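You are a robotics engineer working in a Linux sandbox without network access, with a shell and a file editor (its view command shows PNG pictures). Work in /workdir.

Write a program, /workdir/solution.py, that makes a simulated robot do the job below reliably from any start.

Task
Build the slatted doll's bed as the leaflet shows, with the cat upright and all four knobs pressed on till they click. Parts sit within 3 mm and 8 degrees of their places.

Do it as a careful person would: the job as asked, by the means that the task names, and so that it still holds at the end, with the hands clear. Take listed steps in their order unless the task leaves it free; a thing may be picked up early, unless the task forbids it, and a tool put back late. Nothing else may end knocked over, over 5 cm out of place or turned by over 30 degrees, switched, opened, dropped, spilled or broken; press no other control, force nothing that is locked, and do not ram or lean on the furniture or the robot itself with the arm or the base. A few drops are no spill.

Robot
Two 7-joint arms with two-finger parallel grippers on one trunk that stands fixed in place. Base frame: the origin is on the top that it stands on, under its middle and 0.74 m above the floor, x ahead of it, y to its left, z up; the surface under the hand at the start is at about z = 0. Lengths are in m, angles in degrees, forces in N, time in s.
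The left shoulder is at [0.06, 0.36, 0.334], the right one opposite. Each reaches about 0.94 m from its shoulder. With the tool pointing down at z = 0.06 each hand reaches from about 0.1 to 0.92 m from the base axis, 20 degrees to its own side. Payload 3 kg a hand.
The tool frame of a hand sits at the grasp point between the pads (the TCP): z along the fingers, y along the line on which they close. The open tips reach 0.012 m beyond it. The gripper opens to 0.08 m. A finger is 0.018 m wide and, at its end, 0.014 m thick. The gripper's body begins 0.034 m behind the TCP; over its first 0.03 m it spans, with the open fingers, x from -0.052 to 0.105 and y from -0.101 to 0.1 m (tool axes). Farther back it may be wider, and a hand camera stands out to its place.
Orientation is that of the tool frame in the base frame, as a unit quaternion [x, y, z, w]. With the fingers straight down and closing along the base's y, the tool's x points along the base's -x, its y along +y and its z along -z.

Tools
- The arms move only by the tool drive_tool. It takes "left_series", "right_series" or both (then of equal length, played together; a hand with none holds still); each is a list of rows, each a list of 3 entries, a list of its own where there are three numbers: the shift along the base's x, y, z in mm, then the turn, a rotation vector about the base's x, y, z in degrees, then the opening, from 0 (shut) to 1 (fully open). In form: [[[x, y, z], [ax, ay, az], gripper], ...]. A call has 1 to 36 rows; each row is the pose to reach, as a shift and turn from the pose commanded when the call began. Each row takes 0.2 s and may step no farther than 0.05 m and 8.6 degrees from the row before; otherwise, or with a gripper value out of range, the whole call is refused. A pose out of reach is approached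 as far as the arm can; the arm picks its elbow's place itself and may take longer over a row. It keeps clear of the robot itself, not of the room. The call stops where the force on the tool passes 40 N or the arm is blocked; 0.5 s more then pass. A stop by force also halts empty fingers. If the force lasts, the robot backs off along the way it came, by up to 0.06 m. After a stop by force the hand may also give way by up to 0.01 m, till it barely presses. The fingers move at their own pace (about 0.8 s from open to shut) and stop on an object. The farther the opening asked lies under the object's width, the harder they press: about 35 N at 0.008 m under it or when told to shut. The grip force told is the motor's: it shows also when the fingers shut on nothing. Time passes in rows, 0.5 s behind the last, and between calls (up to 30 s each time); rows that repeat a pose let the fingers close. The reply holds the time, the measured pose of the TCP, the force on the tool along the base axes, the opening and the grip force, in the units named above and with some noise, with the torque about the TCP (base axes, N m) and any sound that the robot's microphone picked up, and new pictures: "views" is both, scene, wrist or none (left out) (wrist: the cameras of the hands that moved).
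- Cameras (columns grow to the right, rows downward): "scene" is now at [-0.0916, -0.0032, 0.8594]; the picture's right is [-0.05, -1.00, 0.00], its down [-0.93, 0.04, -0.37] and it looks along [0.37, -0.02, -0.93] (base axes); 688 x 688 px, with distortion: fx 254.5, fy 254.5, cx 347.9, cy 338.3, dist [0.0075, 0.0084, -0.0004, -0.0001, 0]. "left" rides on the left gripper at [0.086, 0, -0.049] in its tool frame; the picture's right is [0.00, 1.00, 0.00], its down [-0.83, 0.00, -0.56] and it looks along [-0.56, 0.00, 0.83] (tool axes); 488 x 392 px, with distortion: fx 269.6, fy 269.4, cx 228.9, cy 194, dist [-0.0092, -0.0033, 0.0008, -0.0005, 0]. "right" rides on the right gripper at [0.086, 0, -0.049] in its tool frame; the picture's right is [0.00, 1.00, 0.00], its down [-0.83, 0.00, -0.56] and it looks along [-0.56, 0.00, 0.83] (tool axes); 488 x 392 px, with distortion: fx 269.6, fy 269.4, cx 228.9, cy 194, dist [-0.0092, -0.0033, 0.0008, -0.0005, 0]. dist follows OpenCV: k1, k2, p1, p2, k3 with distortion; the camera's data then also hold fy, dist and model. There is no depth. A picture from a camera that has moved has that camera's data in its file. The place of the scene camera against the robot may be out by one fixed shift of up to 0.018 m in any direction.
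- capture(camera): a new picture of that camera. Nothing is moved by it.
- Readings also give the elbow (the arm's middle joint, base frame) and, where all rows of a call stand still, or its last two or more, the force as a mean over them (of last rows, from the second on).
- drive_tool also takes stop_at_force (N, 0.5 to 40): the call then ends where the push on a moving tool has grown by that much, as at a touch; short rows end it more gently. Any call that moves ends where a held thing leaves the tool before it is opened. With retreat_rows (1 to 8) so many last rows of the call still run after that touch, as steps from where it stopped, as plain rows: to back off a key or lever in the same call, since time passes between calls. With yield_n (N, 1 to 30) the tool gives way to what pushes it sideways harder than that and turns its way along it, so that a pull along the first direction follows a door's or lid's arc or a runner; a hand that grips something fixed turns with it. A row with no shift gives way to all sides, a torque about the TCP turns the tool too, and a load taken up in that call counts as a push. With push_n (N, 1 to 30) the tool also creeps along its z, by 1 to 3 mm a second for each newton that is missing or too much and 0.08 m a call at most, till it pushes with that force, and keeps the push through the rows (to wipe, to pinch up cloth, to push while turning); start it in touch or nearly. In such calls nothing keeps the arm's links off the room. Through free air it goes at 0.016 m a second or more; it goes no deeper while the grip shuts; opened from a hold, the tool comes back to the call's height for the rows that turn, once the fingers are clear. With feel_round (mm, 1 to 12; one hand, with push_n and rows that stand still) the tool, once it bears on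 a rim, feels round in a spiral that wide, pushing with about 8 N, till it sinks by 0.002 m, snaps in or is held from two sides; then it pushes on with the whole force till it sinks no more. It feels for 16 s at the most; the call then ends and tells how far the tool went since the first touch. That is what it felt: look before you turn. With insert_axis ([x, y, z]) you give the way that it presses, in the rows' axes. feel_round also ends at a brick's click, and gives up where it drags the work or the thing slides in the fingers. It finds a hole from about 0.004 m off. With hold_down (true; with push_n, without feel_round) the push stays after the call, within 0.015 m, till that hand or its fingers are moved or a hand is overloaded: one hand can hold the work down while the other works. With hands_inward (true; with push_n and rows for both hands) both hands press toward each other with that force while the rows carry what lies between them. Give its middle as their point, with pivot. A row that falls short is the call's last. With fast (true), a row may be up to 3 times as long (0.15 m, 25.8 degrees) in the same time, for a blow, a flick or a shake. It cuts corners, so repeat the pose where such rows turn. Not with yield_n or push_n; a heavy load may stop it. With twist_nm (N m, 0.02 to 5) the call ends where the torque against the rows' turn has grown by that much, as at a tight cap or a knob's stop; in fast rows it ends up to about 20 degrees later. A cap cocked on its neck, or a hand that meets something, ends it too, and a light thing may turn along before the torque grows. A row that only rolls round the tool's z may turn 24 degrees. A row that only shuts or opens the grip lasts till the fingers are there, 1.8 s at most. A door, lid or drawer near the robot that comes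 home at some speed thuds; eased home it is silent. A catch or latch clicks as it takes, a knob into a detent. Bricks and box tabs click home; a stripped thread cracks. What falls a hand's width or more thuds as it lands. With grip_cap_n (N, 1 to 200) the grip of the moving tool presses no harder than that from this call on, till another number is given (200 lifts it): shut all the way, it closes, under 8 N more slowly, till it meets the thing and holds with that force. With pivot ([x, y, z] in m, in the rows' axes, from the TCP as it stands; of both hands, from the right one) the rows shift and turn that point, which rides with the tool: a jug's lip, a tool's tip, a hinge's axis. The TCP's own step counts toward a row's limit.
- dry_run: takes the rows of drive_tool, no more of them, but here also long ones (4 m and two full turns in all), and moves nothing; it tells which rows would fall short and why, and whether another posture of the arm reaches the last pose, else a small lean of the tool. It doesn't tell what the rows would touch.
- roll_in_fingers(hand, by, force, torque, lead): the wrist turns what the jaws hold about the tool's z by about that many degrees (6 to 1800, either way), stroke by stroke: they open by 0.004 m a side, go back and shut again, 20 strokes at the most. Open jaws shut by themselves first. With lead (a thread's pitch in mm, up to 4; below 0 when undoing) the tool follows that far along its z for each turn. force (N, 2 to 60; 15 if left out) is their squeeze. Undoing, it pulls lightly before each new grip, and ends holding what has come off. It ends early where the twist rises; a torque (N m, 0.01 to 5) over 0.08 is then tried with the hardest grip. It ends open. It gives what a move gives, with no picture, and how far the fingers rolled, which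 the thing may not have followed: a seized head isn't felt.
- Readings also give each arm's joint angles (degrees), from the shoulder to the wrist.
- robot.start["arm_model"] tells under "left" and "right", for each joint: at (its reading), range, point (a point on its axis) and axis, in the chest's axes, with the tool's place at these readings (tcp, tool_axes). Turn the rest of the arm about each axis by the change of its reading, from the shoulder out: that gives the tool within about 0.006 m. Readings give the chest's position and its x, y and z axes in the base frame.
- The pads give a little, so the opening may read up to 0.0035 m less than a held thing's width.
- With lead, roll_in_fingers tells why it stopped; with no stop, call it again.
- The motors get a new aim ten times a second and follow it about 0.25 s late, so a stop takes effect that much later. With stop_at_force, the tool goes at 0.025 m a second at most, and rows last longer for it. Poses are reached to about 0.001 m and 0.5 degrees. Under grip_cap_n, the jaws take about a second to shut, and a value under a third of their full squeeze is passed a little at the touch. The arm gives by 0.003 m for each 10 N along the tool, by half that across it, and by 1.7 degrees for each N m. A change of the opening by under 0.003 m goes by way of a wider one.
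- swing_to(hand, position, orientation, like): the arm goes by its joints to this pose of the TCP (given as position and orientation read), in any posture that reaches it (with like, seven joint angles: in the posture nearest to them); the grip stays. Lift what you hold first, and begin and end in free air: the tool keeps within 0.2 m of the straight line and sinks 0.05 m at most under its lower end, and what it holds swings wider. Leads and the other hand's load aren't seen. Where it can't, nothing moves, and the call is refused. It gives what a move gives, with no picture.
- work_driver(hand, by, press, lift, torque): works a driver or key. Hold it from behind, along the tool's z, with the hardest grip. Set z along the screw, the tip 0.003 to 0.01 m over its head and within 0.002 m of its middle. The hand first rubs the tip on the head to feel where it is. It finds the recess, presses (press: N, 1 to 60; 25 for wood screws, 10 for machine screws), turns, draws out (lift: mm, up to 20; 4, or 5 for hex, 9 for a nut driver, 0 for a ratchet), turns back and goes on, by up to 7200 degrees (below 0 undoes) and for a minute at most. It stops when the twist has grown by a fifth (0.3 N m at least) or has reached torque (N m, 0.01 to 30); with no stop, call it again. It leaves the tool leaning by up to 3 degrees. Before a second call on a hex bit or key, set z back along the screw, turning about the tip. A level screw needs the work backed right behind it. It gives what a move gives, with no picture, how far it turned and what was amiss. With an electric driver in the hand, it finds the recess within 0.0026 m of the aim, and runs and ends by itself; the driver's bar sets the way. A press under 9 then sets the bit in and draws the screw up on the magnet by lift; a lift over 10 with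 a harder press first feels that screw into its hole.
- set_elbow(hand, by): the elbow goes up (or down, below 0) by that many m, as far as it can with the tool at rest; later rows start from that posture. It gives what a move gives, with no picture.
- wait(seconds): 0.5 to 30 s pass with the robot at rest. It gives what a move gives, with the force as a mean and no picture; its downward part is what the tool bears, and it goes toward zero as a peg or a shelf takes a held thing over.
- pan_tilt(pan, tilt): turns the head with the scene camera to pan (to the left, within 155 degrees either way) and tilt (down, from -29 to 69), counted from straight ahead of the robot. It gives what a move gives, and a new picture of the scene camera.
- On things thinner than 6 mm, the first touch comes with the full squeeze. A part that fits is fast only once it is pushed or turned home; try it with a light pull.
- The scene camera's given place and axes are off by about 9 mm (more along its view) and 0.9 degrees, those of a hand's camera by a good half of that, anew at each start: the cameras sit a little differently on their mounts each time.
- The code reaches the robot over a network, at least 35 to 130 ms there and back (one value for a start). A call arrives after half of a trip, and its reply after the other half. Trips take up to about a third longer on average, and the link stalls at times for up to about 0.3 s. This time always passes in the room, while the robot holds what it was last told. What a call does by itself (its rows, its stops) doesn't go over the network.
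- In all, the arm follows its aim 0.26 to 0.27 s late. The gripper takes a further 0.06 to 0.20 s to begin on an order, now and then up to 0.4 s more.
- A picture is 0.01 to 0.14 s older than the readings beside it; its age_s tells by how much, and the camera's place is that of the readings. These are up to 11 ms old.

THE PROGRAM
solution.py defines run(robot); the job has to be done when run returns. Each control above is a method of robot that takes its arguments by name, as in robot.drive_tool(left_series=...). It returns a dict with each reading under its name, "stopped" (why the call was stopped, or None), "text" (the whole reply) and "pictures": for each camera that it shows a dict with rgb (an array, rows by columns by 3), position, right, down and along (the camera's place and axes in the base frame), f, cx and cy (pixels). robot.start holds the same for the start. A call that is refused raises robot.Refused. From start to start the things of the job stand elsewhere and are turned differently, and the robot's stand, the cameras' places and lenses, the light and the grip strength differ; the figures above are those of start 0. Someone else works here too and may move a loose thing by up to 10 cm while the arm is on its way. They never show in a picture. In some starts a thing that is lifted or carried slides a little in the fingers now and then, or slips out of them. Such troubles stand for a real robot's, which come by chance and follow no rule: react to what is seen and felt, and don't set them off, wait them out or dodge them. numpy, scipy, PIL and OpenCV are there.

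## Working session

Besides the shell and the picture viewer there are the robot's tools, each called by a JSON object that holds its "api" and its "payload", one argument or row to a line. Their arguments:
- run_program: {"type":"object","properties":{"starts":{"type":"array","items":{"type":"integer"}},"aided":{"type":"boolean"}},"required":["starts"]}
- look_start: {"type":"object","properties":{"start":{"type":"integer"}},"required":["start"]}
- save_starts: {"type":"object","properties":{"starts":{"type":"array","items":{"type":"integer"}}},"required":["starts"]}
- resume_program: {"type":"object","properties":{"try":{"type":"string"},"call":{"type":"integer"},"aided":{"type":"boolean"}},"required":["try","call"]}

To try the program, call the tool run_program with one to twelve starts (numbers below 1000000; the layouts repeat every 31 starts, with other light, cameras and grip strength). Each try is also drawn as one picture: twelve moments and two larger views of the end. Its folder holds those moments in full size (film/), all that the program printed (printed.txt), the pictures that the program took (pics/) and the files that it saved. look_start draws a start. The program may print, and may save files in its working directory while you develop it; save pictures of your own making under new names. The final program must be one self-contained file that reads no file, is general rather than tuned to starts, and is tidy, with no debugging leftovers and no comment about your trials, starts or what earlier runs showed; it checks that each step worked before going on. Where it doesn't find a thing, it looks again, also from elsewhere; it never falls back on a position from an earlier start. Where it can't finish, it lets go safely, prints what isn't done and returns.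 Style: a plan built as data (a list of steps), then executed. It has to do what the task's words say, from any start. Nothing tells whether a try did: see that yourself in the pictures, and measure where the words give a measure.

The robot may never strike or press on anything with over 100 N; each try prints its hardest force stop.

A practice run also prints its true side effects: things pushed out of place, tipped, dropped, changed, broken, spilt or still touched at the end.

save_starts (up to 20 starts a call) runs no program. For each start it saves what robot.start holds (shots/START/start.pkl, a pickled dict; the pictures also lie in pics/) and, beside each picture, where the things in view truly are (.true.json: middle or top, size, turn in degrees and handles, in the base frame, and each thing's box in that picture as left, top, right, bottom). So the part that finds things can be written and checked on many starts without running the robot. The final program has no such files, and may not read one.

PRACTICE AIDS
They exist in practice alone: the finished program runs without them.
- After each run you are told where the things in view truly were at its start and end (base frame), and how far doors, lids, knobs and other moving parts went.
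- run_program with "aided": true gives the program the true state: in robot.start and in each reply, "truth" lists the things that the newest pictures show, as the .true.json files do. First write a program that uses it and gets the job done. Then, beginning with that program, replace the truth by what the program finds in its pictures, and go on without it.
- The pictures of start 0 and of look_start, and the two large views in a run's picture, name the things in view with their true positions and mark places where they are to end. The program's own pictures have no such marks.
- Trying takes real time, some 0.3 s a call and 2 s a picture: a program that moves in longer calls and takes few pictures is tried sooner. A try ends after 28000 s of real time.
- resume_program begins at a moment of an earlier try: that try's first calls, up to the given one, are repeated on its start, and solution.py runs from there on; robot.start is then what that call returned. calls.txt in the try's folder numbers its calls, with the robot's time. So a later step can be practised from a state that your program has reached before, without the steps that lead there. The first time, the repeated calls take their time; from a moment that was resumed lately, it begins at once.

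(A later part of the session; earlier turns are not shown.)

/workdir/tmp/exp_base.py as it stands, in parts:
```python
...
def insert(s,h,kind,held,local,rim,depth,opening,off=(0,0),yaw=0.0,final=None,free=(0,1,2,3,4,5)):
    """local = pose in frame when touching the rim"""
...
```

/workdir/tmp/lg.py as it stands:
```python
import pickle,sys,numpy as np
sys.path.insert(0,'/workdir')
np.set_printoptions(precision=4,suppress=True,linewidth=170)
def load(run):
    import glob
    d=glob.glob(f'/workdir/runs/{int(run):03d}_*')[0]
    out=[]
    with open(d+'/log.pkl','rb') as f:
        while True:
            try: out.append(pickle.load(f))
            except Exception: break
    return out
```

```bash
cd /workdir && sed -e "s/\[\"stopped in row.*/STOP/" runs/011_start0/printed.txt | grep -v '^swing\|^left\|^right\|^   \[\|  up \|  lift' | cut -c1-200; grep -c . runs/011_start0/calls.txt
```

```text
== lath
  shut [ 0.12 -1.89  0.6 ] F [-1.3, -0.6, 0.3] [0.01, 0.01, 0.01] w 0.019 35.1 dt1.4 []
  fit hover frame [-0.05  0.24 -0.16] sd [0.04 0.05 0.03] agree 0.93
  fit in hand lath [ 1.15  0.   -0.6   0.11  0.06  0.27] sd [0.07 0.07 0.27 0.25 0.17 0.07] agree 0.78
  down [-0.43  0.26  0.1 ] F [0.4, -0.3, 0.5] [-0.02, -0.01, -0.01] w 0.019 35.1 dt1.6 STOP
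  wig [-0.03  1.06 -1.7 ] F [1.1, 1.6, 2.1] [-0.02, -0.17, 0.06] dt6.5 []
  wig [-0.43  0.16 -6.3 ] F [-0.6, -0.8, 0.7] [0.01, 0.01, 0.06] dt6.6 []
  down [-0.13  0.06 -6.3 ] F [-0.4, 0.4, 0.2] [0.0, 0.02, 0.02] w 0.019 35.5 dt1.1 STOP
  rest [-0.13  0.06 -6.3 ] F [-0.1, -0.6, 0.2] [0.0, -0.01, 0.01] w 0.019 34.6 dt1.2 []
  open [ 0.47  0.46 -6.2 ] F [1.2, 0.8, 0.4] [0.0, 0.02, -0.01] w 0.027 0.0 dt1.4 []
  fit after frame [-3.01  0.06  0.12] sd [0.05 0.06 0.04] agree 0.61
== lath
  shut [ 0.2  1.2 -1.1] F [0.0, -0.5, 0.3] [-0.02, -0.05, -0.02] w 0.0191 35.0 dt1.5 []
  fit hover frame [-0.29 -0.13  0.04] sd [0.06 0.03 0.03] agree 0.63
  fit in hand lath [ 0.17  0.05  0.06 -0.03  0.01  0.01] sd [0.19 0.25 0.46 0.47 0.17 0.16] agree 0.18
  down [ 1.36 -0.86 -9.  ] F [-0.1, 0.6, -0.4] [0.01, -0.01, -0.03] w 0.0001 26.8 dt3.4 []
  rest [ 1.36 -0.86 -9.  ] F [0.6, 0.2, -0.3] [-0.01, -0.02, 0.01] w 0.0001 26.3 dt1.1 []
  open [ 1.36 -0.96 -9.  ] F [0.7, -0.3, -0.2] [-0.01, 0.0, 0.02] w 0.0268 0.0 dt1.4 []
  fit after frame [ 0.3  -0.21  0.01] sd [0.06 0.04 0.04] agree 0.65
== post
  shut [ 0.4 -0.2  0.4] F [0.8, -0.1, -0.8] [0.01, -0.01, 0.01] w 0.0214 35.3 dt1.4 []
  fit hover frame [1.26 0.39 0.2 ] sd [0.11 0.13 0.08] agree 0.56
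  fit in hand tall post [ 0.33 -0.79 -0.01  0.26  0.29  0.02] sd [0.11 0.31 0.21 0.23 0.08 0.17] agree 0.9
  down [ 0.42 -0.09 -0.1 ] F [-0.1, -0.4, -0.3] [0.04, -0.02, -0.02] w 0.0214 34.3 dt1.4 STOP
  wig [ 0.92  0.31 -0.1 ] F [-1.0, 0.8, 2.6] [0.07, 0.06, -0.02] dt6.5 []
  wig [ 1.32 -0.19 -0.2 ] F [0.4, -1.8, 2.7] [-0.09, -0.08, 0.0] dt6.6 []
  wig [ 0.42  0.11 -0.1 ] F [0.2, -0.5, 1.3] [0.01, 0.01, 0.0] dt6.6 []
  rest [ 0.52  0.11 -0.1 ] F [-0.1, 0.0, -1.0] [0.03, 0.0, -0.02] w 0.0214 34.6 dt1.2 []
  open [ 0.52  0.11 -1.4 ] F [-0.5, 0.2, 0.2] [0.01, -0.03, 0.02] w 0.0321 0.1 dt1.3 ['heard: thud']
  fit after frame [0.44 0.09 0.03] sd [0.12 0.11 0.07] agree 0.59
== post
  shut [-0.65  1.6  -0.4 ] F [1.4, -0.4, 0.1] [-0.03, -0.01, -0.02] w 0.0215 35.2 dt1.4 []
  fit hover frame [-0.85 -0.16 -0.11] sd [0.12 0.14 0.09] agree 0.54
  fit in hand tall post [-0.    1.28 -0.1  -0.24  0.01 -0.  ] sd [0.16 0.35 0.31 0.39 0.1  0.17] agree 0.38
t: 134.2
  down [ 3.65 -3.26  6.1 ] F [-0.3, -0.1, -0.2] [0.02, 0.01, -0.04] w 0.0215 34.9 dt5.1 []
  wig [ 4.75 -3.36  0.4 ] F [-0.2, -0.1, -0.9] [0.0, -0.02, 0.06] dt2.2 []
  wig [ 4.65 -2.96 -0.  ] F [0.2, -0.1, -0.2] [-0.01, 0.0, -0.01] dt2.3 []
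  wig [ 5.55 -2.46 -0.  ] F [0.4, 0.4, -0.5] [0.01, -0.01, 0.01] dt2.4 []
  rest [ 5.65 -2.46 -0.  ] F [-0.2, 0.8, -0.1] [0.03, -0.02, 0.03] w 0.0215 34.8 dt1.3 []
  open [ 5.65 -2.56 -0.  ] F [-1.1, -1.1, 0.4] [0.0, 0.0, 0.02] w 0.0325 0.0 dt1.5 ['heard: thud']
  fit after frame [ 0.23 -0.02  0.04] sd [0.11 0.12 0.08] agree 0.6
== slat
  shut [ 0.95 -0.8   0.1 ] F [0.2, 0.3, 1.1] [-0.01, 0.0, 0.02] w 0.0076 34.8 dt1.6 []
  fit hover frame [-0.22  0.1   0.01] sd [0.08 0.13 0.09] agree 0.56
  fit in hand slat [ 0.33 -0.55 -0.2   0.35  0.05  0.03] sd [0.12 0.67 0.35 0.37 0.08 0.17] agree 0.81
  down [-0.19 -0.59 -0.2 ] F [-0.4, -0.4, 0.6] [-0.02, 0.01, -0.02] w 0.0076 35.1 dt1.7 STOP
  wig [-0.09 -0.49 -0.2 ] F [0.6, 1.0, 2.7] [0.01, 0.0, -0.02] dt6.6 []
  wig [ 0.51 -0.79  0.1 ] F [1.6, 0.3, 3.1] [0.01, -0.07, 0.02] dt6.6 []
  wig [-0.29 -0.39 -0.1 ] F [-0.4, 0.4, 0.6] [-0.01, 0.01, -0.01] dt6.6 []
  rest [-0.19 -0.49 -0.1 ] F [0.4, 0.8, 0.2] [0.03, 0.01, 0.0] w 0.0076 34.6 dt1.1 []
  open [-0.09 -0.69 -1.3 ] F [-0.3, 0.0, 0.5] [0.02, 0.01, 0.06] w 0.0156 0.1 dt1.6 []
  fit after frame [0.23 0.01 0.07] sd [0.1  0.13 0.09] agree 0.57
== slat
  shut [ 0.7  -0.75  1.9 ] F [0.4, -0.4, 0.6] [0.0, 0.0, 0.03] w 0.0076 35.4 dt1.4 []
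  fit hover frame [-0.3   0.1   0.01] sd [0.11 0.08 0.09] agree 0.61
  fit in hand slat [ 0.16  0.57  0.33 -0.18  0.08  0.  ] sd [0.13 0.75 0.31 0.34 0.09 0.17] agree 0.72
  down [-0.18  0.08  0.  ] F [0.1, -0.8, 0.5] [-0.04, 0.01, -0.02] w 0.0076 34.8 dt1.4 STOP
  wig [-0.08 -0.82  0.  ] F [0.4, 0.1, 2.3] [0.02, -0.1, 0.0] dt6.6 []
  wig [-0.58 -0.72 -0.1 ] F [0.9, 0.8, 2.6] [0.05, -0.11, 0.01] dt6.5 []
  wig [-0.08 -0.92 -0.4 ] F [0.9, -1.5, 2.2] [-0.13, -0.09, -0.02] dt6.6 []
  rest [-0.28 -0.92 -0.5 ] F [1.2, -1.9, 2.3] [-0.17, -0.08, -0.01] w 0.0076 34.6 dt1.2 []
  open [-0.18 -0.62 -1.7 ] F [-0.3, -0.7, -0.4] [-0.01, 0.02, 0.01] w 0.0155 0.0 dt1.3 []
  fit after frame [-0.06 -0.12  0.06] sd [0.14 0.09 0.1 ] agree 0.56
== slat
  shut [ 0.8  0.2 -1.2] F [-0.6, -0.3, 0.1] [-0.02, -0.03, 0.01] w 0.0074 34.9 dt1.4 []
  fit hover frame [ 5.78  0.05 -0.05] sd [0.1  0.08 0.06] agree 0.95
  fit in hand slat [-0.31 -0.59  0.13  0.15 -0.14 -0.01] sd [0.12 0.67 0.27 0.42 0.08 0.17] agree 0.9
  down [-0.52 -0.21  0.2 ] F [0.0, 0.0, 1.2] [-0.02, 0.03, -0.03] w 0.0074 34.8 dt1.3 STOP
  wig [ -0.12   0.69 -13.7 ] F [0.2, -1.0, -0.6] [-0.02, 0.0, -0.02] dt6.6 []
  down [  0.28   0.49 -15.9 ] F [-0.9, 0.2, 0.7] [0.01, -0.01, 0.02] w 0.0074 34.8 dt1.4 STOP
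  rest [  0.18   0.49 -15.9 ] F [-0.5, -1.3, 1.1] [-0.03, -0.01, 0.03] w 0.0074 34.5 dt1.2 []
  open [  0.28   0.59 -15.9 ] F [0.1, 0.0, -0.2] [-0.02, 0.01, 0.0] w 0.0153 0.1 dt1.3 []
  fit after frame [-0.65 -0.59  0.28] sd [0.09 0.08 0.06] agree 0.98
== slat
  shut [-0.2 -0.1  0.8] F [0.1, 0.1, 0.1] [0.01, -0.04, -0.01] w 0.0074 34.7 dt1.4 []
  fit hover frame [-0.25  0.09 -0.03] sd [0.12 0.08 0.07] agree 0.97
  fit in hand slat [-0.15 -0.22  0.07  0.23 -0.1   0.01] sd [0.12 0.61 0.29 0.42 0.08 0.17] agree 0.8
  down [ -0.15   0.13 -15.1 ] F [0.4, -0.5, -1.1] [-0.05, -0.02, 0.01] w 0.0074 34.8 dt4.4 []
  rest [ -0.05   0.13 -15.1 ] F [0.0, -0.6, -0.5] [-0.04, -0.01, -0.04] w 0.0074 35.1 dt1.2 []
  open [ -0.05   0.13 -15.1 ] F [0.4, -1.0, -0.1] [-0.03, 0.01, 0.0] w 0.0154 0.0 dt1.5 []
  fit after frame [-0.06 -0.24 -0.04] sd [0.12 0.08 0.06] agree 0.94
150
```

View /workdir/runs/011_start0/film.png

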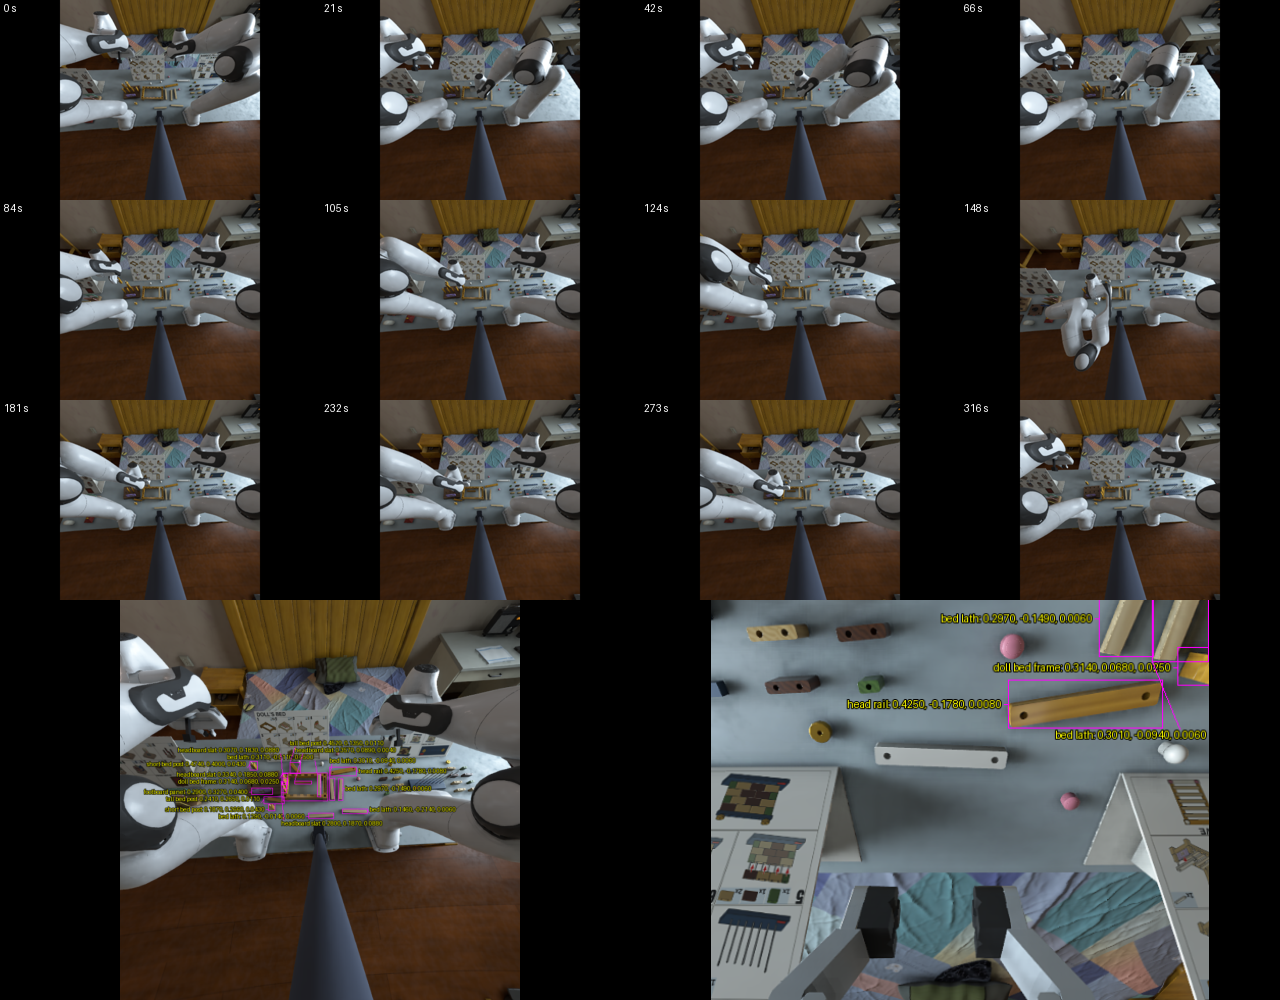

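```bash
cd /workdir && sed -e "s/\[\"stopped in row.*/STOP/" runs/011_start0/printed.txt | sed -n '1,36p;56,70p' | cut -c1-230; python3 - <<'EOF'
import sys; sys.path.insert(0,'/workdir/tmp')
from lg import *
L=load(11)
for i,(n,kw,r) in enumerate(L):
    t=r.get('text','')
    ex=[l for l in t.split('\n') if not l.startswith(('left_','right_','t:','chest','head pan')) and 'as much as was asked' not in l]
    if ex and n!='capture' and i: print(i,n,[e[:250] for e in ex if not e.startswith(('camera','picture','Pictures'))][:3])
EOF
```

```text
swing left [0.42 0.45 0.36] err [0.1 0.4 0.3] [ 0.   -0.11  0.  ] [-14.2 -32.8   0.1 146.3   0.1  66.5 -14.1] [-13.9578 -32.8328  -0.0697 146.3015  -0.0412  66.5313 -14.    ] None 1.5
== lath
swing right [ 0.3058 -0.2168  0.1135] err [ 0.02 -0.09 -0.4 ] [ 0.11 -0.    0.19] [-13.4 -21.3  58.8 173.7  47.4  25.1  -0.8] [-12.8413 -21.2676  58.17   173.7795  46.6273  25.0848   0.    ] None 2.3
right [ 0.3058 -0.2168  0.0735] err [1.12 0.01 1.  ] [-0.   -0.11  0.07] [-36.8  -5.2  78.1 173.8  34.7   8.7   7. ] None [0.7, 0.2, -0.9] 0.0361
right [ 0.3058 -0.2168  0.0135] err [ 0.12 -1.79  0.6 ] [-0.   -0.11  0.07] [-68.3 -36.8 124.4 161.4  97.6  29.8 -36.4] None [0.3, -0.9, -0.1] 0.0361
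  shut [ 0.12 -1.89  0.6 ] F [-1.3, -0.6, 0.3] [0.01, 0.01, 0.01] w 0.019 35.1 dt1.4 []
  lift [ 0.32  0.41 60.5 ] F [-0.5, 0.0, 0.7] [0.01, -0.03, -0.01] w 0.019 35.0 dt3.0 []
   [ 307.3 -216.3  133.9] F [0.4, 0.8, -0.8] [0.02, 0.01, -0.01] w 0.019 35.1 dt1.6 []
swing right [ 0.3108 -0.0106  0.1241] err [-0.1029 -0.1358  0.1   ] [-0.11  0.23 -0.13] [ 51.4   4.    2.9 150.8  -0.5  25.3  58. ] [ 51.9639   3.9522   2.3069 150.9076  -0.6025  25.0827  58.    ] None 2.900000000000002
right [ 0.3108 -0.0106  0.0891] err [ 1.4971  0.2642 -0.    ] [-0.11  0.23 -0.13] [ 51.2  10.2   2.7 150.2  -1.3  19.7  58.4] None [-0.2, 0.0, 0.1] 0.019
  fit hover frame [-0.05  0.24 -0.16] sd [0.04 0.05 0.03] agree 0.93
  fit in hand lath [ 1.15  0.   -0.6   0.11  0.06  0.27] sd [0.07 0.07 0.27 0.25 0.17 0.07] agree 0.78
right [ 0.3115 -0.0118  0.0661] err [-1.3337 -0.2356  1.1   ] [-0.1   0.23  0.03] [ 51.4  14.    2.4 150.1  -2.   16.1  59. ] None [0.0, -1.1, -0.5] 0.019
  down [-0.43  0.26  0.1 ] F [0.4, -0.3, 0.5] [-0.02, -0.01, -0.01] w 0.019 35.1 dt1.6 STOP
  wig [-0.03  1.06 -1.7 ] F [1.1, 1.6, 2.1] [-0.02, -0.17, 0.06] dt6.5 []
  wig [-0.43  0.16 -6.3 ] F [-0.6, -0.8, 0.7] [0.01, 0.01, 0.06] dt6.6 []
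  down [-0.13  0.06 -6.3 ] F [-0.4, 0.4, 0.2] [0.0, 0.02, 0.02] w 0.019 35.5 dt1.1 STOP
  rest [-0.13  0.06 -6.3 ] F [-0.1, -0.6, 0.2] [0.0, -0.01, 0.01] w 0.019 34.6 dt1.2 []
  open [ 0.47  0.46 -6.2 ] F [1.2, 0.8, 0.4] [0.0, 0.02, -0.01] w 0.027 0.0 dt1.4 []
  up [-1.63  0.96 43.6 ] F [-0.3, -0.1, 0.0] [0.01, 0.01, -0.01] w 0.027 0.1 dt2.4 []
  fit after frame [-3.01  0.06  0.12] sd [0.05 0.06 0.04] agree 0.61
  up [ 0.97  0.66 93.3 ] F [-0.2, 0.4, -0.4] [-0.02, 0.02, -0.02] w 0.027 0.0 dt1.4 []
== lath
swing right [ 0.2871 -0.163   0.1135] err [-0.1 -0.2  0.2] [-0.   -0.11  0.23] [ 51.5 -12.2 -13.6 173.9  -9.5  18.1  51.7] [ 41.5808 -11.9069  -0.8176 173.9087  -0.546   17.9977  46.    ] None 1.4000000000000057
right [ 0.2871 -0.163   0.0735] err [-0.4  0.7 -0.5] [-0.   -0.11  0.23] [ 55.1  -0.2 -14.3 172.8  -1.1   7.4  46.4] None [0.0, -0.7, 0.3] 0.036
right [ 0.2871 -0.163   0.0135] err [ 0.2  1.2 -1.1] [-0.   -0.11  0.23] [ 39.7  17.9   5.9 168.3  17.1  -6.4  32.9] None [-0.2, 0.0, 1.4] 0.036
  shut [ 0.2  1.2 -1.1] F [0.0, -0.5, 0.3] [-0.02, -0.05, -0.02] w 0.0191 35.0 dt1.5 []
  lift [ 0.6  0.  59.4] F [0.1, 0.3, 0.0] [-0.01, 0.04, 0.0] w 0.0191 35.5 dt3.0 []
   [ 286.6 -163.   132.1] F [-0.3, 1.0, -0.3] [0.05, 0.01, 0.0] w 0.0191 34.9 dt1.6 []
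swing right [0.3137 0.0355 0.1224] err [ 0.7263 -0.2012  0.3   ] [-0.45  0.24 -0.02] [ 59.    9.3  -1.7 143.    0.2  28.1  60.3] [ 59.8073   9.2469  -2.3647 143.4513   0.6166  27.2507  60.    ] stopped (right hand): the held thing
right [0.3137 0.0355 0.0874] err [ 1.2263 -0.9012  0.    ] [-0.45  0.24 -0.02] [ 58.6  14.8  -1.4 142.8   0.4  23.   60. ] None [0.3, 0.4, 0.9] 0.0001
  fit hover frame [-0.29 -0.13  0.04] sd [0.06 0.03 0.03] agree 0.63
  fit in hand lath [ 0.17  0.05  0.06 -0.03  0.01  0.01] sd [0.19 0.25 0.46 0.47 0.17 0.16] agree 0.18
right [0.3124 0.0369 0.0644] err [ 1.2554 -1.1636  0.5   ] [-0.45  0.24 -0.05] [ 58.6  18.5  -1.1 142.1   0.5  19.9  60.1] None [0.0, -0.8, -0.7] 0.0001
  down [ 1.36 -0.86 -9.  ] F [-0.1, 0.6, -0.4] [0.01, -0.01, -0.03] w 0.0001 26.8 dt3.4 []
  rest [ 1.36 -0.86 -9.  ] F [0.6, 0.2, -0.3] [-0.01, -0.02, 0.01] w 0.0001 26.3 dt1.1 []
  wig [ 1.32 -0.19 -0.2 ] F [0.4, -1.8, 2.7] [-0.09, -0.08, 0.0] dt6.6 []
  wig [ 0.42  0.11 -0.1 ] F [0.2, -0.5, 1.3] [0.01, 0.01, 0.0] dt6.6 []
  rest [ 0.52  0.11 -0.1 ] F [-0.1, 0.0, -1.0] [0.03, 0.0, -0.02] w 0.0214 34.6 dt1.2 []
  open [ 0.52  0.11 -1.4 ] F [-0.5, 0.2, 0.2] [0.01, -0.03, 0.02] w 0.0321 0.1 dt1.3 ['heard: thud']
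  up [ 0.72  0.21 49.5 ] F [0.5, -0.4, 0.4] [0.01, 0.01, 0.03] w 0.0321 0.1 dt2.4 []
  fit after frame [0.44 0.09 0.03] sd [0.12 0.11 0.07] agree 0.59
  up [ 1.32 -0.59 99.3 ] F [0.2, -0.4, 0.4] [0.0, 0.01, 0.02] w 0.0321 0.0 dt1.5 []
== post
swing left [0.4119 0.3608 0.201 ] err [ 0.15 -0.1  -0.2 ] [-0.08  0.08 -0.2 ] [ -0.4 -21.3   0.3 163.1   0.4  38.4 -85.8] [ -1.7468 -21.4719   1.8129 163.1709   1.0707  38.296  -86.    ] None 1.5
left [0.4119 0.3608 0.161 ] err [ 1.25 -0.4  -0.4 ] [-0.08  0.08 -0.2 ] [ -0.3 -14.    0.2 164.3   0.2  29.8 -85.5] None [-0.4, 0.1, 0.3] 0.0362
left [0.4119 0.3608 0.101 ] err [-0.65  1.6  -0.5 ] [-0.08  0.08 -0.2 ] [ -0.2  -1.5  -0.2 164.8   0.2  16.7 -85.8] None [-0.3, -0.2, -0.6] 0.0362
  shut [-0.65  1.6  -0.4 ] F [1.4, -0.4, 0.1] [-0.03, -0.01, -0.02] w 0.0215 35.2 dt1.4 []
  lift [ 0.35  0.2  59.4 ] F [-0.2, 0.0, -0.5] [0.02, 0.03, -0.02] w 0.0215 35.1 dt2.9 []
   [412.6 361.8 222.4] F [-1.3, 0.0, -0.5] [0.0, -0.02, 0.02] w 0.0215 35.1 dt1.6 []
swing left [0.2497 0.1948 0.2046] err [ 0.1058 -0.118  -0.    ] [0.08 0.24 0.14] [-10.5 -80.7  64.9 173.5  64.1  83.7 -97.7] [-10.6179 -81.3688  65.1361 173.5871  64.4615  84.1993 -98.    ] None 2.5999999999999943
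3 drive_tool ["right joints allow a turn about the tool's z of: [140.0, -210.0]"]
4 drive_tool ["right joints allow a turn about the tool's z of: [150.0, -170.0]"]
5 drive_tool ["right joints allow a turn about the tool's z of: [150.0, -170.0]"]
6 drive_tool ["right joints allow a turn about the tool's z of: [140.0, -210.0]"]
7 drive_tool ["right joints allow a turn about the tool's z of: [130.0, -210.0]"]
9 drive_tool ["right joints allow a turn about the tool's z of: [100.0, -310.0]"]
11 drive_tool ["right joints allow a turn about the tool's z of: [110.0, -310.0]"]
12 drive_tool ["right joints allow a turn about the tool's z of: [110.0, -310.0]"]
13 drive_tool ["right joints allow a turn about the tool's z of: [110.0, -310.0]"]
14 drive_tool ["right joints allow a turn about the tool's z of: [110.0, -310.0]"]
15 drive_tool ["right joints allow a turn about the tool's z of: [110.0, -310.0]"]
16 drive_tool ["right joints allow a turn about the tool's z of: [110.0, -310.0]"]
17 drive_tool ["right joints allow a turn about the tool's z of: [110.0, -310.0]"]
18 drive_tool ["right joints allow a turn about the tool's z of: [60.0, -310.0]"]
20 drive_tool ["right joints allow a turn about the tool's z of: [60.0, -260.0]"]
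22 drive_tool ["right joints allow a turn about the tool's z of: [70.0, -250.0]"]
23 drive_tool ["right joints allow a turn about the tool's z of: [130.0, -320.0]"]
24 drive_tool ["right joints allow a turn about the tool's z of: [130.0, -320.0]"]
25 drive_tool ["right joints allow a turn about the tool's z of: [70.0, -250.0]"]
26 drive_tool ["right joints allow a turn about the tool's z of: [120.0, -250.0]"]
27 swing_to ['stopped (right hand): the held thing left the tool; the commanded pose is now the measured one']
28 drive_tool ["right joints allow a turn about the tool's z of: [100.0, -310.0]"]
30 drive_tool ["right joints allow a turn about the tool's z of: [100.0, -310.0]"]
31 drive_tool ["right joints allow a turn about the tool's z of: [100.0, -310.0]"]
32 drive_tool ["right joints allow a turn about the tool's z of: [100.0, -310.0]"]
33 drive_tool ["right joints allow a turn about the tool's z of: [100.0, -310.0]"]
34 drive_tool ["right joints allow a turn about the tool's z of: [100.0, -310.0]"]
36 drive_tool ["right joints allow a turn about the tool's z of: [60.0, -270.0]"]
39 drive_tool ["left joints allow a turn about the tool's z of: [160.0, -250.0]"]
40 drive_tool ["left joints allow a turn about the tool's z of: [110.0, -210.0]"]
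41 drive_tool ["left joints allow a turn about the tool's z of: [110.0, -210.0]"]
42 drive_tool ["left joints allow a turn about the tool's z of: [160.0, -250.0]"]
43 drive_tool ["left joints allow a turn about the tool's z of: [160.0, -250.0]"]
45 drive_tool ["left joints allow a turn about the tool's z of: [150.0, -230.0]"]
47 drive_tool ["left joints allow a turn about the tool's z of: [150.0, -190.0]"]
48 drive_tool ["left joints allow a turn about the tool's z of: [150.0, -190.0]"]
49 drive_tool ["left joints allow a turn about the tool's z of: [150.0, -190.0]"]
50 drive_tool ["left joints allow a turn about the tool's z of: [150.0, -190.0]"]
51 drive_tool ["left joints allow a turn about the tool's z of: [150.0, -190.0]"]
52 drive_tool ["left joints allow a turn about the tool's z of: [150.0, -190.0]"]
53 drive_tool ["left joints allow a turn about the tool's z of: [150.0, -190.0]", 'heard: thud']
54 drive_tool ["left joints allow a turn about the tool's z of: [150.0, -230.0]"]
56 drive_tool ["left joints allow a turn about the tool's z of: [190.0, -220.0]"]
58 drive_tool ["left joints allow a turn about the tool's z of: [130.0, -250.0]"]
59 drive_tool ["left joints allow a turn about the tool's z of: [120.0, -200.0]"]
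60 drive_tool ["left joints allow a turn about the tool's z of: [120.0, -200.0]"]
61 drive_tool ["left joints allow a turn about the tool's z of: [130.0, -250.0]"]
62 drive_tool ["left joints allow a turn about the tool's z of: [170.0, -250.0]"]
64 drive_tool ["left joints allow a turn about the tool's z of: [0.0, 0.0]"]
66 drive_tool ['left hand out of reach, approached as far as the arm can: row 1 (row 1: joint 2, 4 at its end (1 is at the shoulder); short by 0.005 m and 0.0 degrees)', "left joints allow a turn about the tool's z of: [100.0, -220.0]"]
67 drive_tool ["left joints allow a turn about the tool's z of: [0.0, 0.0]"]
68 drive_tool ['left hand out of reach, approached as far as the arm can: row 8 (row 8: joint 2, 4 at its end (1 is at the shoulder); short by 0.0 m and 0.0 degrees)', "left joints allow a turn about the tool's z of: [100.0, -220.0]"]
69 drive_tool ['left hand out of reach, approached as far as the arm can: row 9 (row 9: joint 2, 4 at its end (1 is at the shoulder); short by 0.0 m and 0.0 degrees)', "left joints allow a turn about the tool's z of: [100.0, -220.0]"]
70 drive_tool ['left hand out of reach, approached as far as the arm can: row 9 (row 9: joint 2, 4 at its end (1 is at the shoulder); short by 0.0 m and 0.0 degrees)', "left joints allow a turn about the tool's z of: [100.0, -220.0]"]
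71 drive_tool ["left joints allow a turn about the tool's z of: [100.0, -220.0]"]
72 drive_tool ["left joints allow a turn about the tool's z of: [100.0, -220.0]", 'heard: thud']
73 drive_tool ["left joints allow a turn about the tool's z of: [110.0, -220.0]"]
75 drive_tool ["left joints allow a turn about the tool's z of: [130.0, -220.0]"]
77 drive_tool ["left joints allow a turn about the tool's z of: [180.0, -170.0]"]
78 drive_tool ["left joints allow a turn about the tool's z of: [180.0, -170.0]"]
79 drive_tool ["left joints allow a turn about the tool's z of: [180.0, -170.0]"]
80 drive_tool ["left joints allow a turn about the tool's z of: [180.0, -170.0]"]
81 drive_tool ["left joints allow a turn about the tool's z of: [250.0, -170.0]"]
83 drive_tool ["left joints allow a turn about the tool's z of: [280.0, -130.0]"]
85 drive_tool ["left joints allow a turn about the tool's z of: [280.0, -100.0]"]
86 drive_tool ["left joints allow a turn about the tool's z of: [280.0, -100.0]"]
87 drive_tool ["left joints allow a turn about the tool's z of: [280.0, -100.0]"]
88 drive_tool ["left joints allow a turn about the tool's z of: [280.0, -100.0]"]
89 drive_tool ["left joints allow a turn about the tool's z of: [280.0, -100.0]"]
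90 drive_tool ["left joints allow a turn about the tool's z of: [280.0, -100.0]"]
91 drive_tool ["left joints allow a turn about the tool's z of: [280.0, -100.0]"]
92 drive_tool ["left joints allow a turn about the tool's z of: [280.0, -140.0]"]
94 drive_tool ["left joints allow a turn about the tool's z of: [280.0, -140.0]"]
96 drive_tool ["left joints allow a turn about the tool's z of: [190.0, -90.0]"]
97 drive_tool ["left joints allow a turn about the tool's z of: [100.0, -90.0]"]
98 drive_tool ["left joints allow a turn about the tool's z of: [100.0, -90.0]"]
99 drive_tool ["left joints allow a turn about the tool's z of: [140.0, -90.0]"]
100 drive_tool ["left joints allow a turn about the tool's z of: [260.0, -150.0]"]
102 drive_tool ["left joints allow a turn about the tool's z of: [280.0, -130.0]"]
104 drive_tool ["left joints allow a turn about the tool's z of: [280.0, -130.0]"]
105 drive_tool ["left joints allow a turn about the tool's z of: [280.0, -130.0]"]
106 drive_tool ["left joints allow a turn about the tool's z of: [280.0, -130.0]"]
107 drive_tool ["left joints allow a turn about the tool's z of: [280.0, -130.0]"]
108 drive_tool ["left joints allow a turn about the tool's z of: [280.0, -130.0]"]
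109 drive_tool ["left joints allow a turn about the tool's z of: [280.0, -130.0]"]
110 drive_tool ["left joints allow a turn about the tool's z of: [280.0, -130.0]"]
111 drive_tool ["left joints allow a turn about the tool's z of: [280.0, -130.0]"]
113 drive_tool ["left joints allow a turn about the tool's z of: [280.0, -130.0]"]
115 drive_tool ["left joints allow a turn about the tool's z of: [260.0, -140.0]"]
116 drive_tool ["left joints allow a turn about the tool's z of: [250.0, -100.0]"]
117 drive_tool ["left joints allow a turn about the tool's z of: [250.0, -100.0]"]
118 drive_tool ["left joints allow a turn about the tool's z of: [260.0, -140.0]"]
119 drive_tool ["left joints allow a turn about the tool's z of: [270.0, -140.0]"]
121 drive_tool ["left joints allow a turn about the tool's z of: [280.0, -130.0]"]
123 drive_tool ["left joints allow a turn about the tool's z of: [280.0, -130.0]"]
124 drive_tool ["left joints allow a turn about the tool's z of: [280.0, -130.0]"]
125 drive_tool ["left joints allow a turn about the tool's z of: [280.0, -130.0]"]
126 drive_tool ["left joints allow a turn about the tool's z of: [270.0, -130.0]"]
127 drive_tool ["left joints allow a turn about the tool's z of: [270.0, -130.0]"]
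128 drive_tool ["left joints allow a turn about the tool's z of: [270.0, -130.0]"]
129 drive_tool ["left joints allow a turn about the tool's z of: [280.0, -130.0]"]
131 drive_tool ["left joints allow a turn about the tool's z of: [290.0, -130.0]"]
133 drive_tool ["left joints allow a turn about the tool's z of: [280.0, -140.0]"]
134 drive_tool ["left joints allow a turn about the tool's z of: [270.0, -100.0]"]
135 drive_tool ["left joints allow a turn about the tool's z of: [270.0, -100.0]"]
136 drive_tool ["left joints allow a turn about the tool's z of: [280.0, -140.0]"]
137 drive_tool ["left joints allow a turn about the tool's z of: [280.0, -140.0]"]
139 drive_tool ["left joints allow a turn about the tool's z of: [210.0, -130.0]"]
141 drive_tool ["left joints allow a turn about the tool's z of: [210.0, -130.0]"]
142 drive_tool ["left joints allow a turn about the tool's z of: [210.0, -130.0]"]
143 drive_tool ["left joints allow a turn about the tool's z of: [210.0, -130.0]"]
144 drive_tool ["left joints allow a turn about the tool's z of: [210.0, -130.0]"]
145 drive_tool ["left joints allow a turn about the tool's z of: [210.0, -130.0]"]
147 drive_tool ["left joints allow a turn about the tool's z of: [290.0, -130.0]"]
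148 drive_tool ["left joints allow a turn about the tool's z of: [100.0, -140.0]"]
149 drive_tool ["left joints allow a turn about the tool's z of: [290.0, -130.0]"]
```

```bash
cd /workdir
cat tmp/ortho.py; python3 -c "
import cv2
for i in range(3): print(cv2.imread(f'/workdir/tmp/o{i}.png').shape)"
```

```text
import cv2,numpy as np,pickle,sys
def ortho(p,z=0.01,x0=0.0,x1=0.75,y0=-0.6,y1=0.65,res=0.002):
    xs=np.arange(x1,x0,-res); ys=np.arange(y1,y0,-res)
    X,Y=np.meshgrid(xs,ys,indexing='ij')
    P=np.stack([X,Y,np.full_like(X,z)],-1)-p['position']
    a=P@p['right']/(P@p['along']); b=P@p['down']/(P@p['along'])
    k1,k2,p1,p2,k3=p['dist']; r2=a*a+b*b; g=1+k1*r2+k2*r2*r2
    u=p['f']*(a*g+2*p1*a*b+p2*(r2+2*a*a))+p['cx']; v=p['fy']*(b*g+p1*(r2+2*b*b)+2*p2*a*b)+p['cy']
    return cv2.remap(p['rgb'],u.astype('f4'),v.astype('f4'),cv2.INTER_CUBIC)
if __name__=='__main__':
  for k,rng in enumerate([range(0,12),range(12,24),range(24,31)]):
    ims=[]
    for s in rng:
        st=pickle.load(open(f'/workdir/shots/{s}/start.pkl','rb'))
        im=ortho(st['pictures']['scene'])[:,:,::-1].copy()
        cv2.putText(im,str(s),(5,25),0,0.8,(0,0,255),2)
        ims.append(im)
    while len(ims)%3: ims.append(ims[0]*0)
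    cv2.imwrite(f'/workdir/tmp/o{k}.png',np.vstack([np.hstack(ims[i:i+3]) for i in range(0,len(ims),3)]))
(1500, 1875, 3)
(1500, 1875, 3)
(1125, 1875, 3)
```

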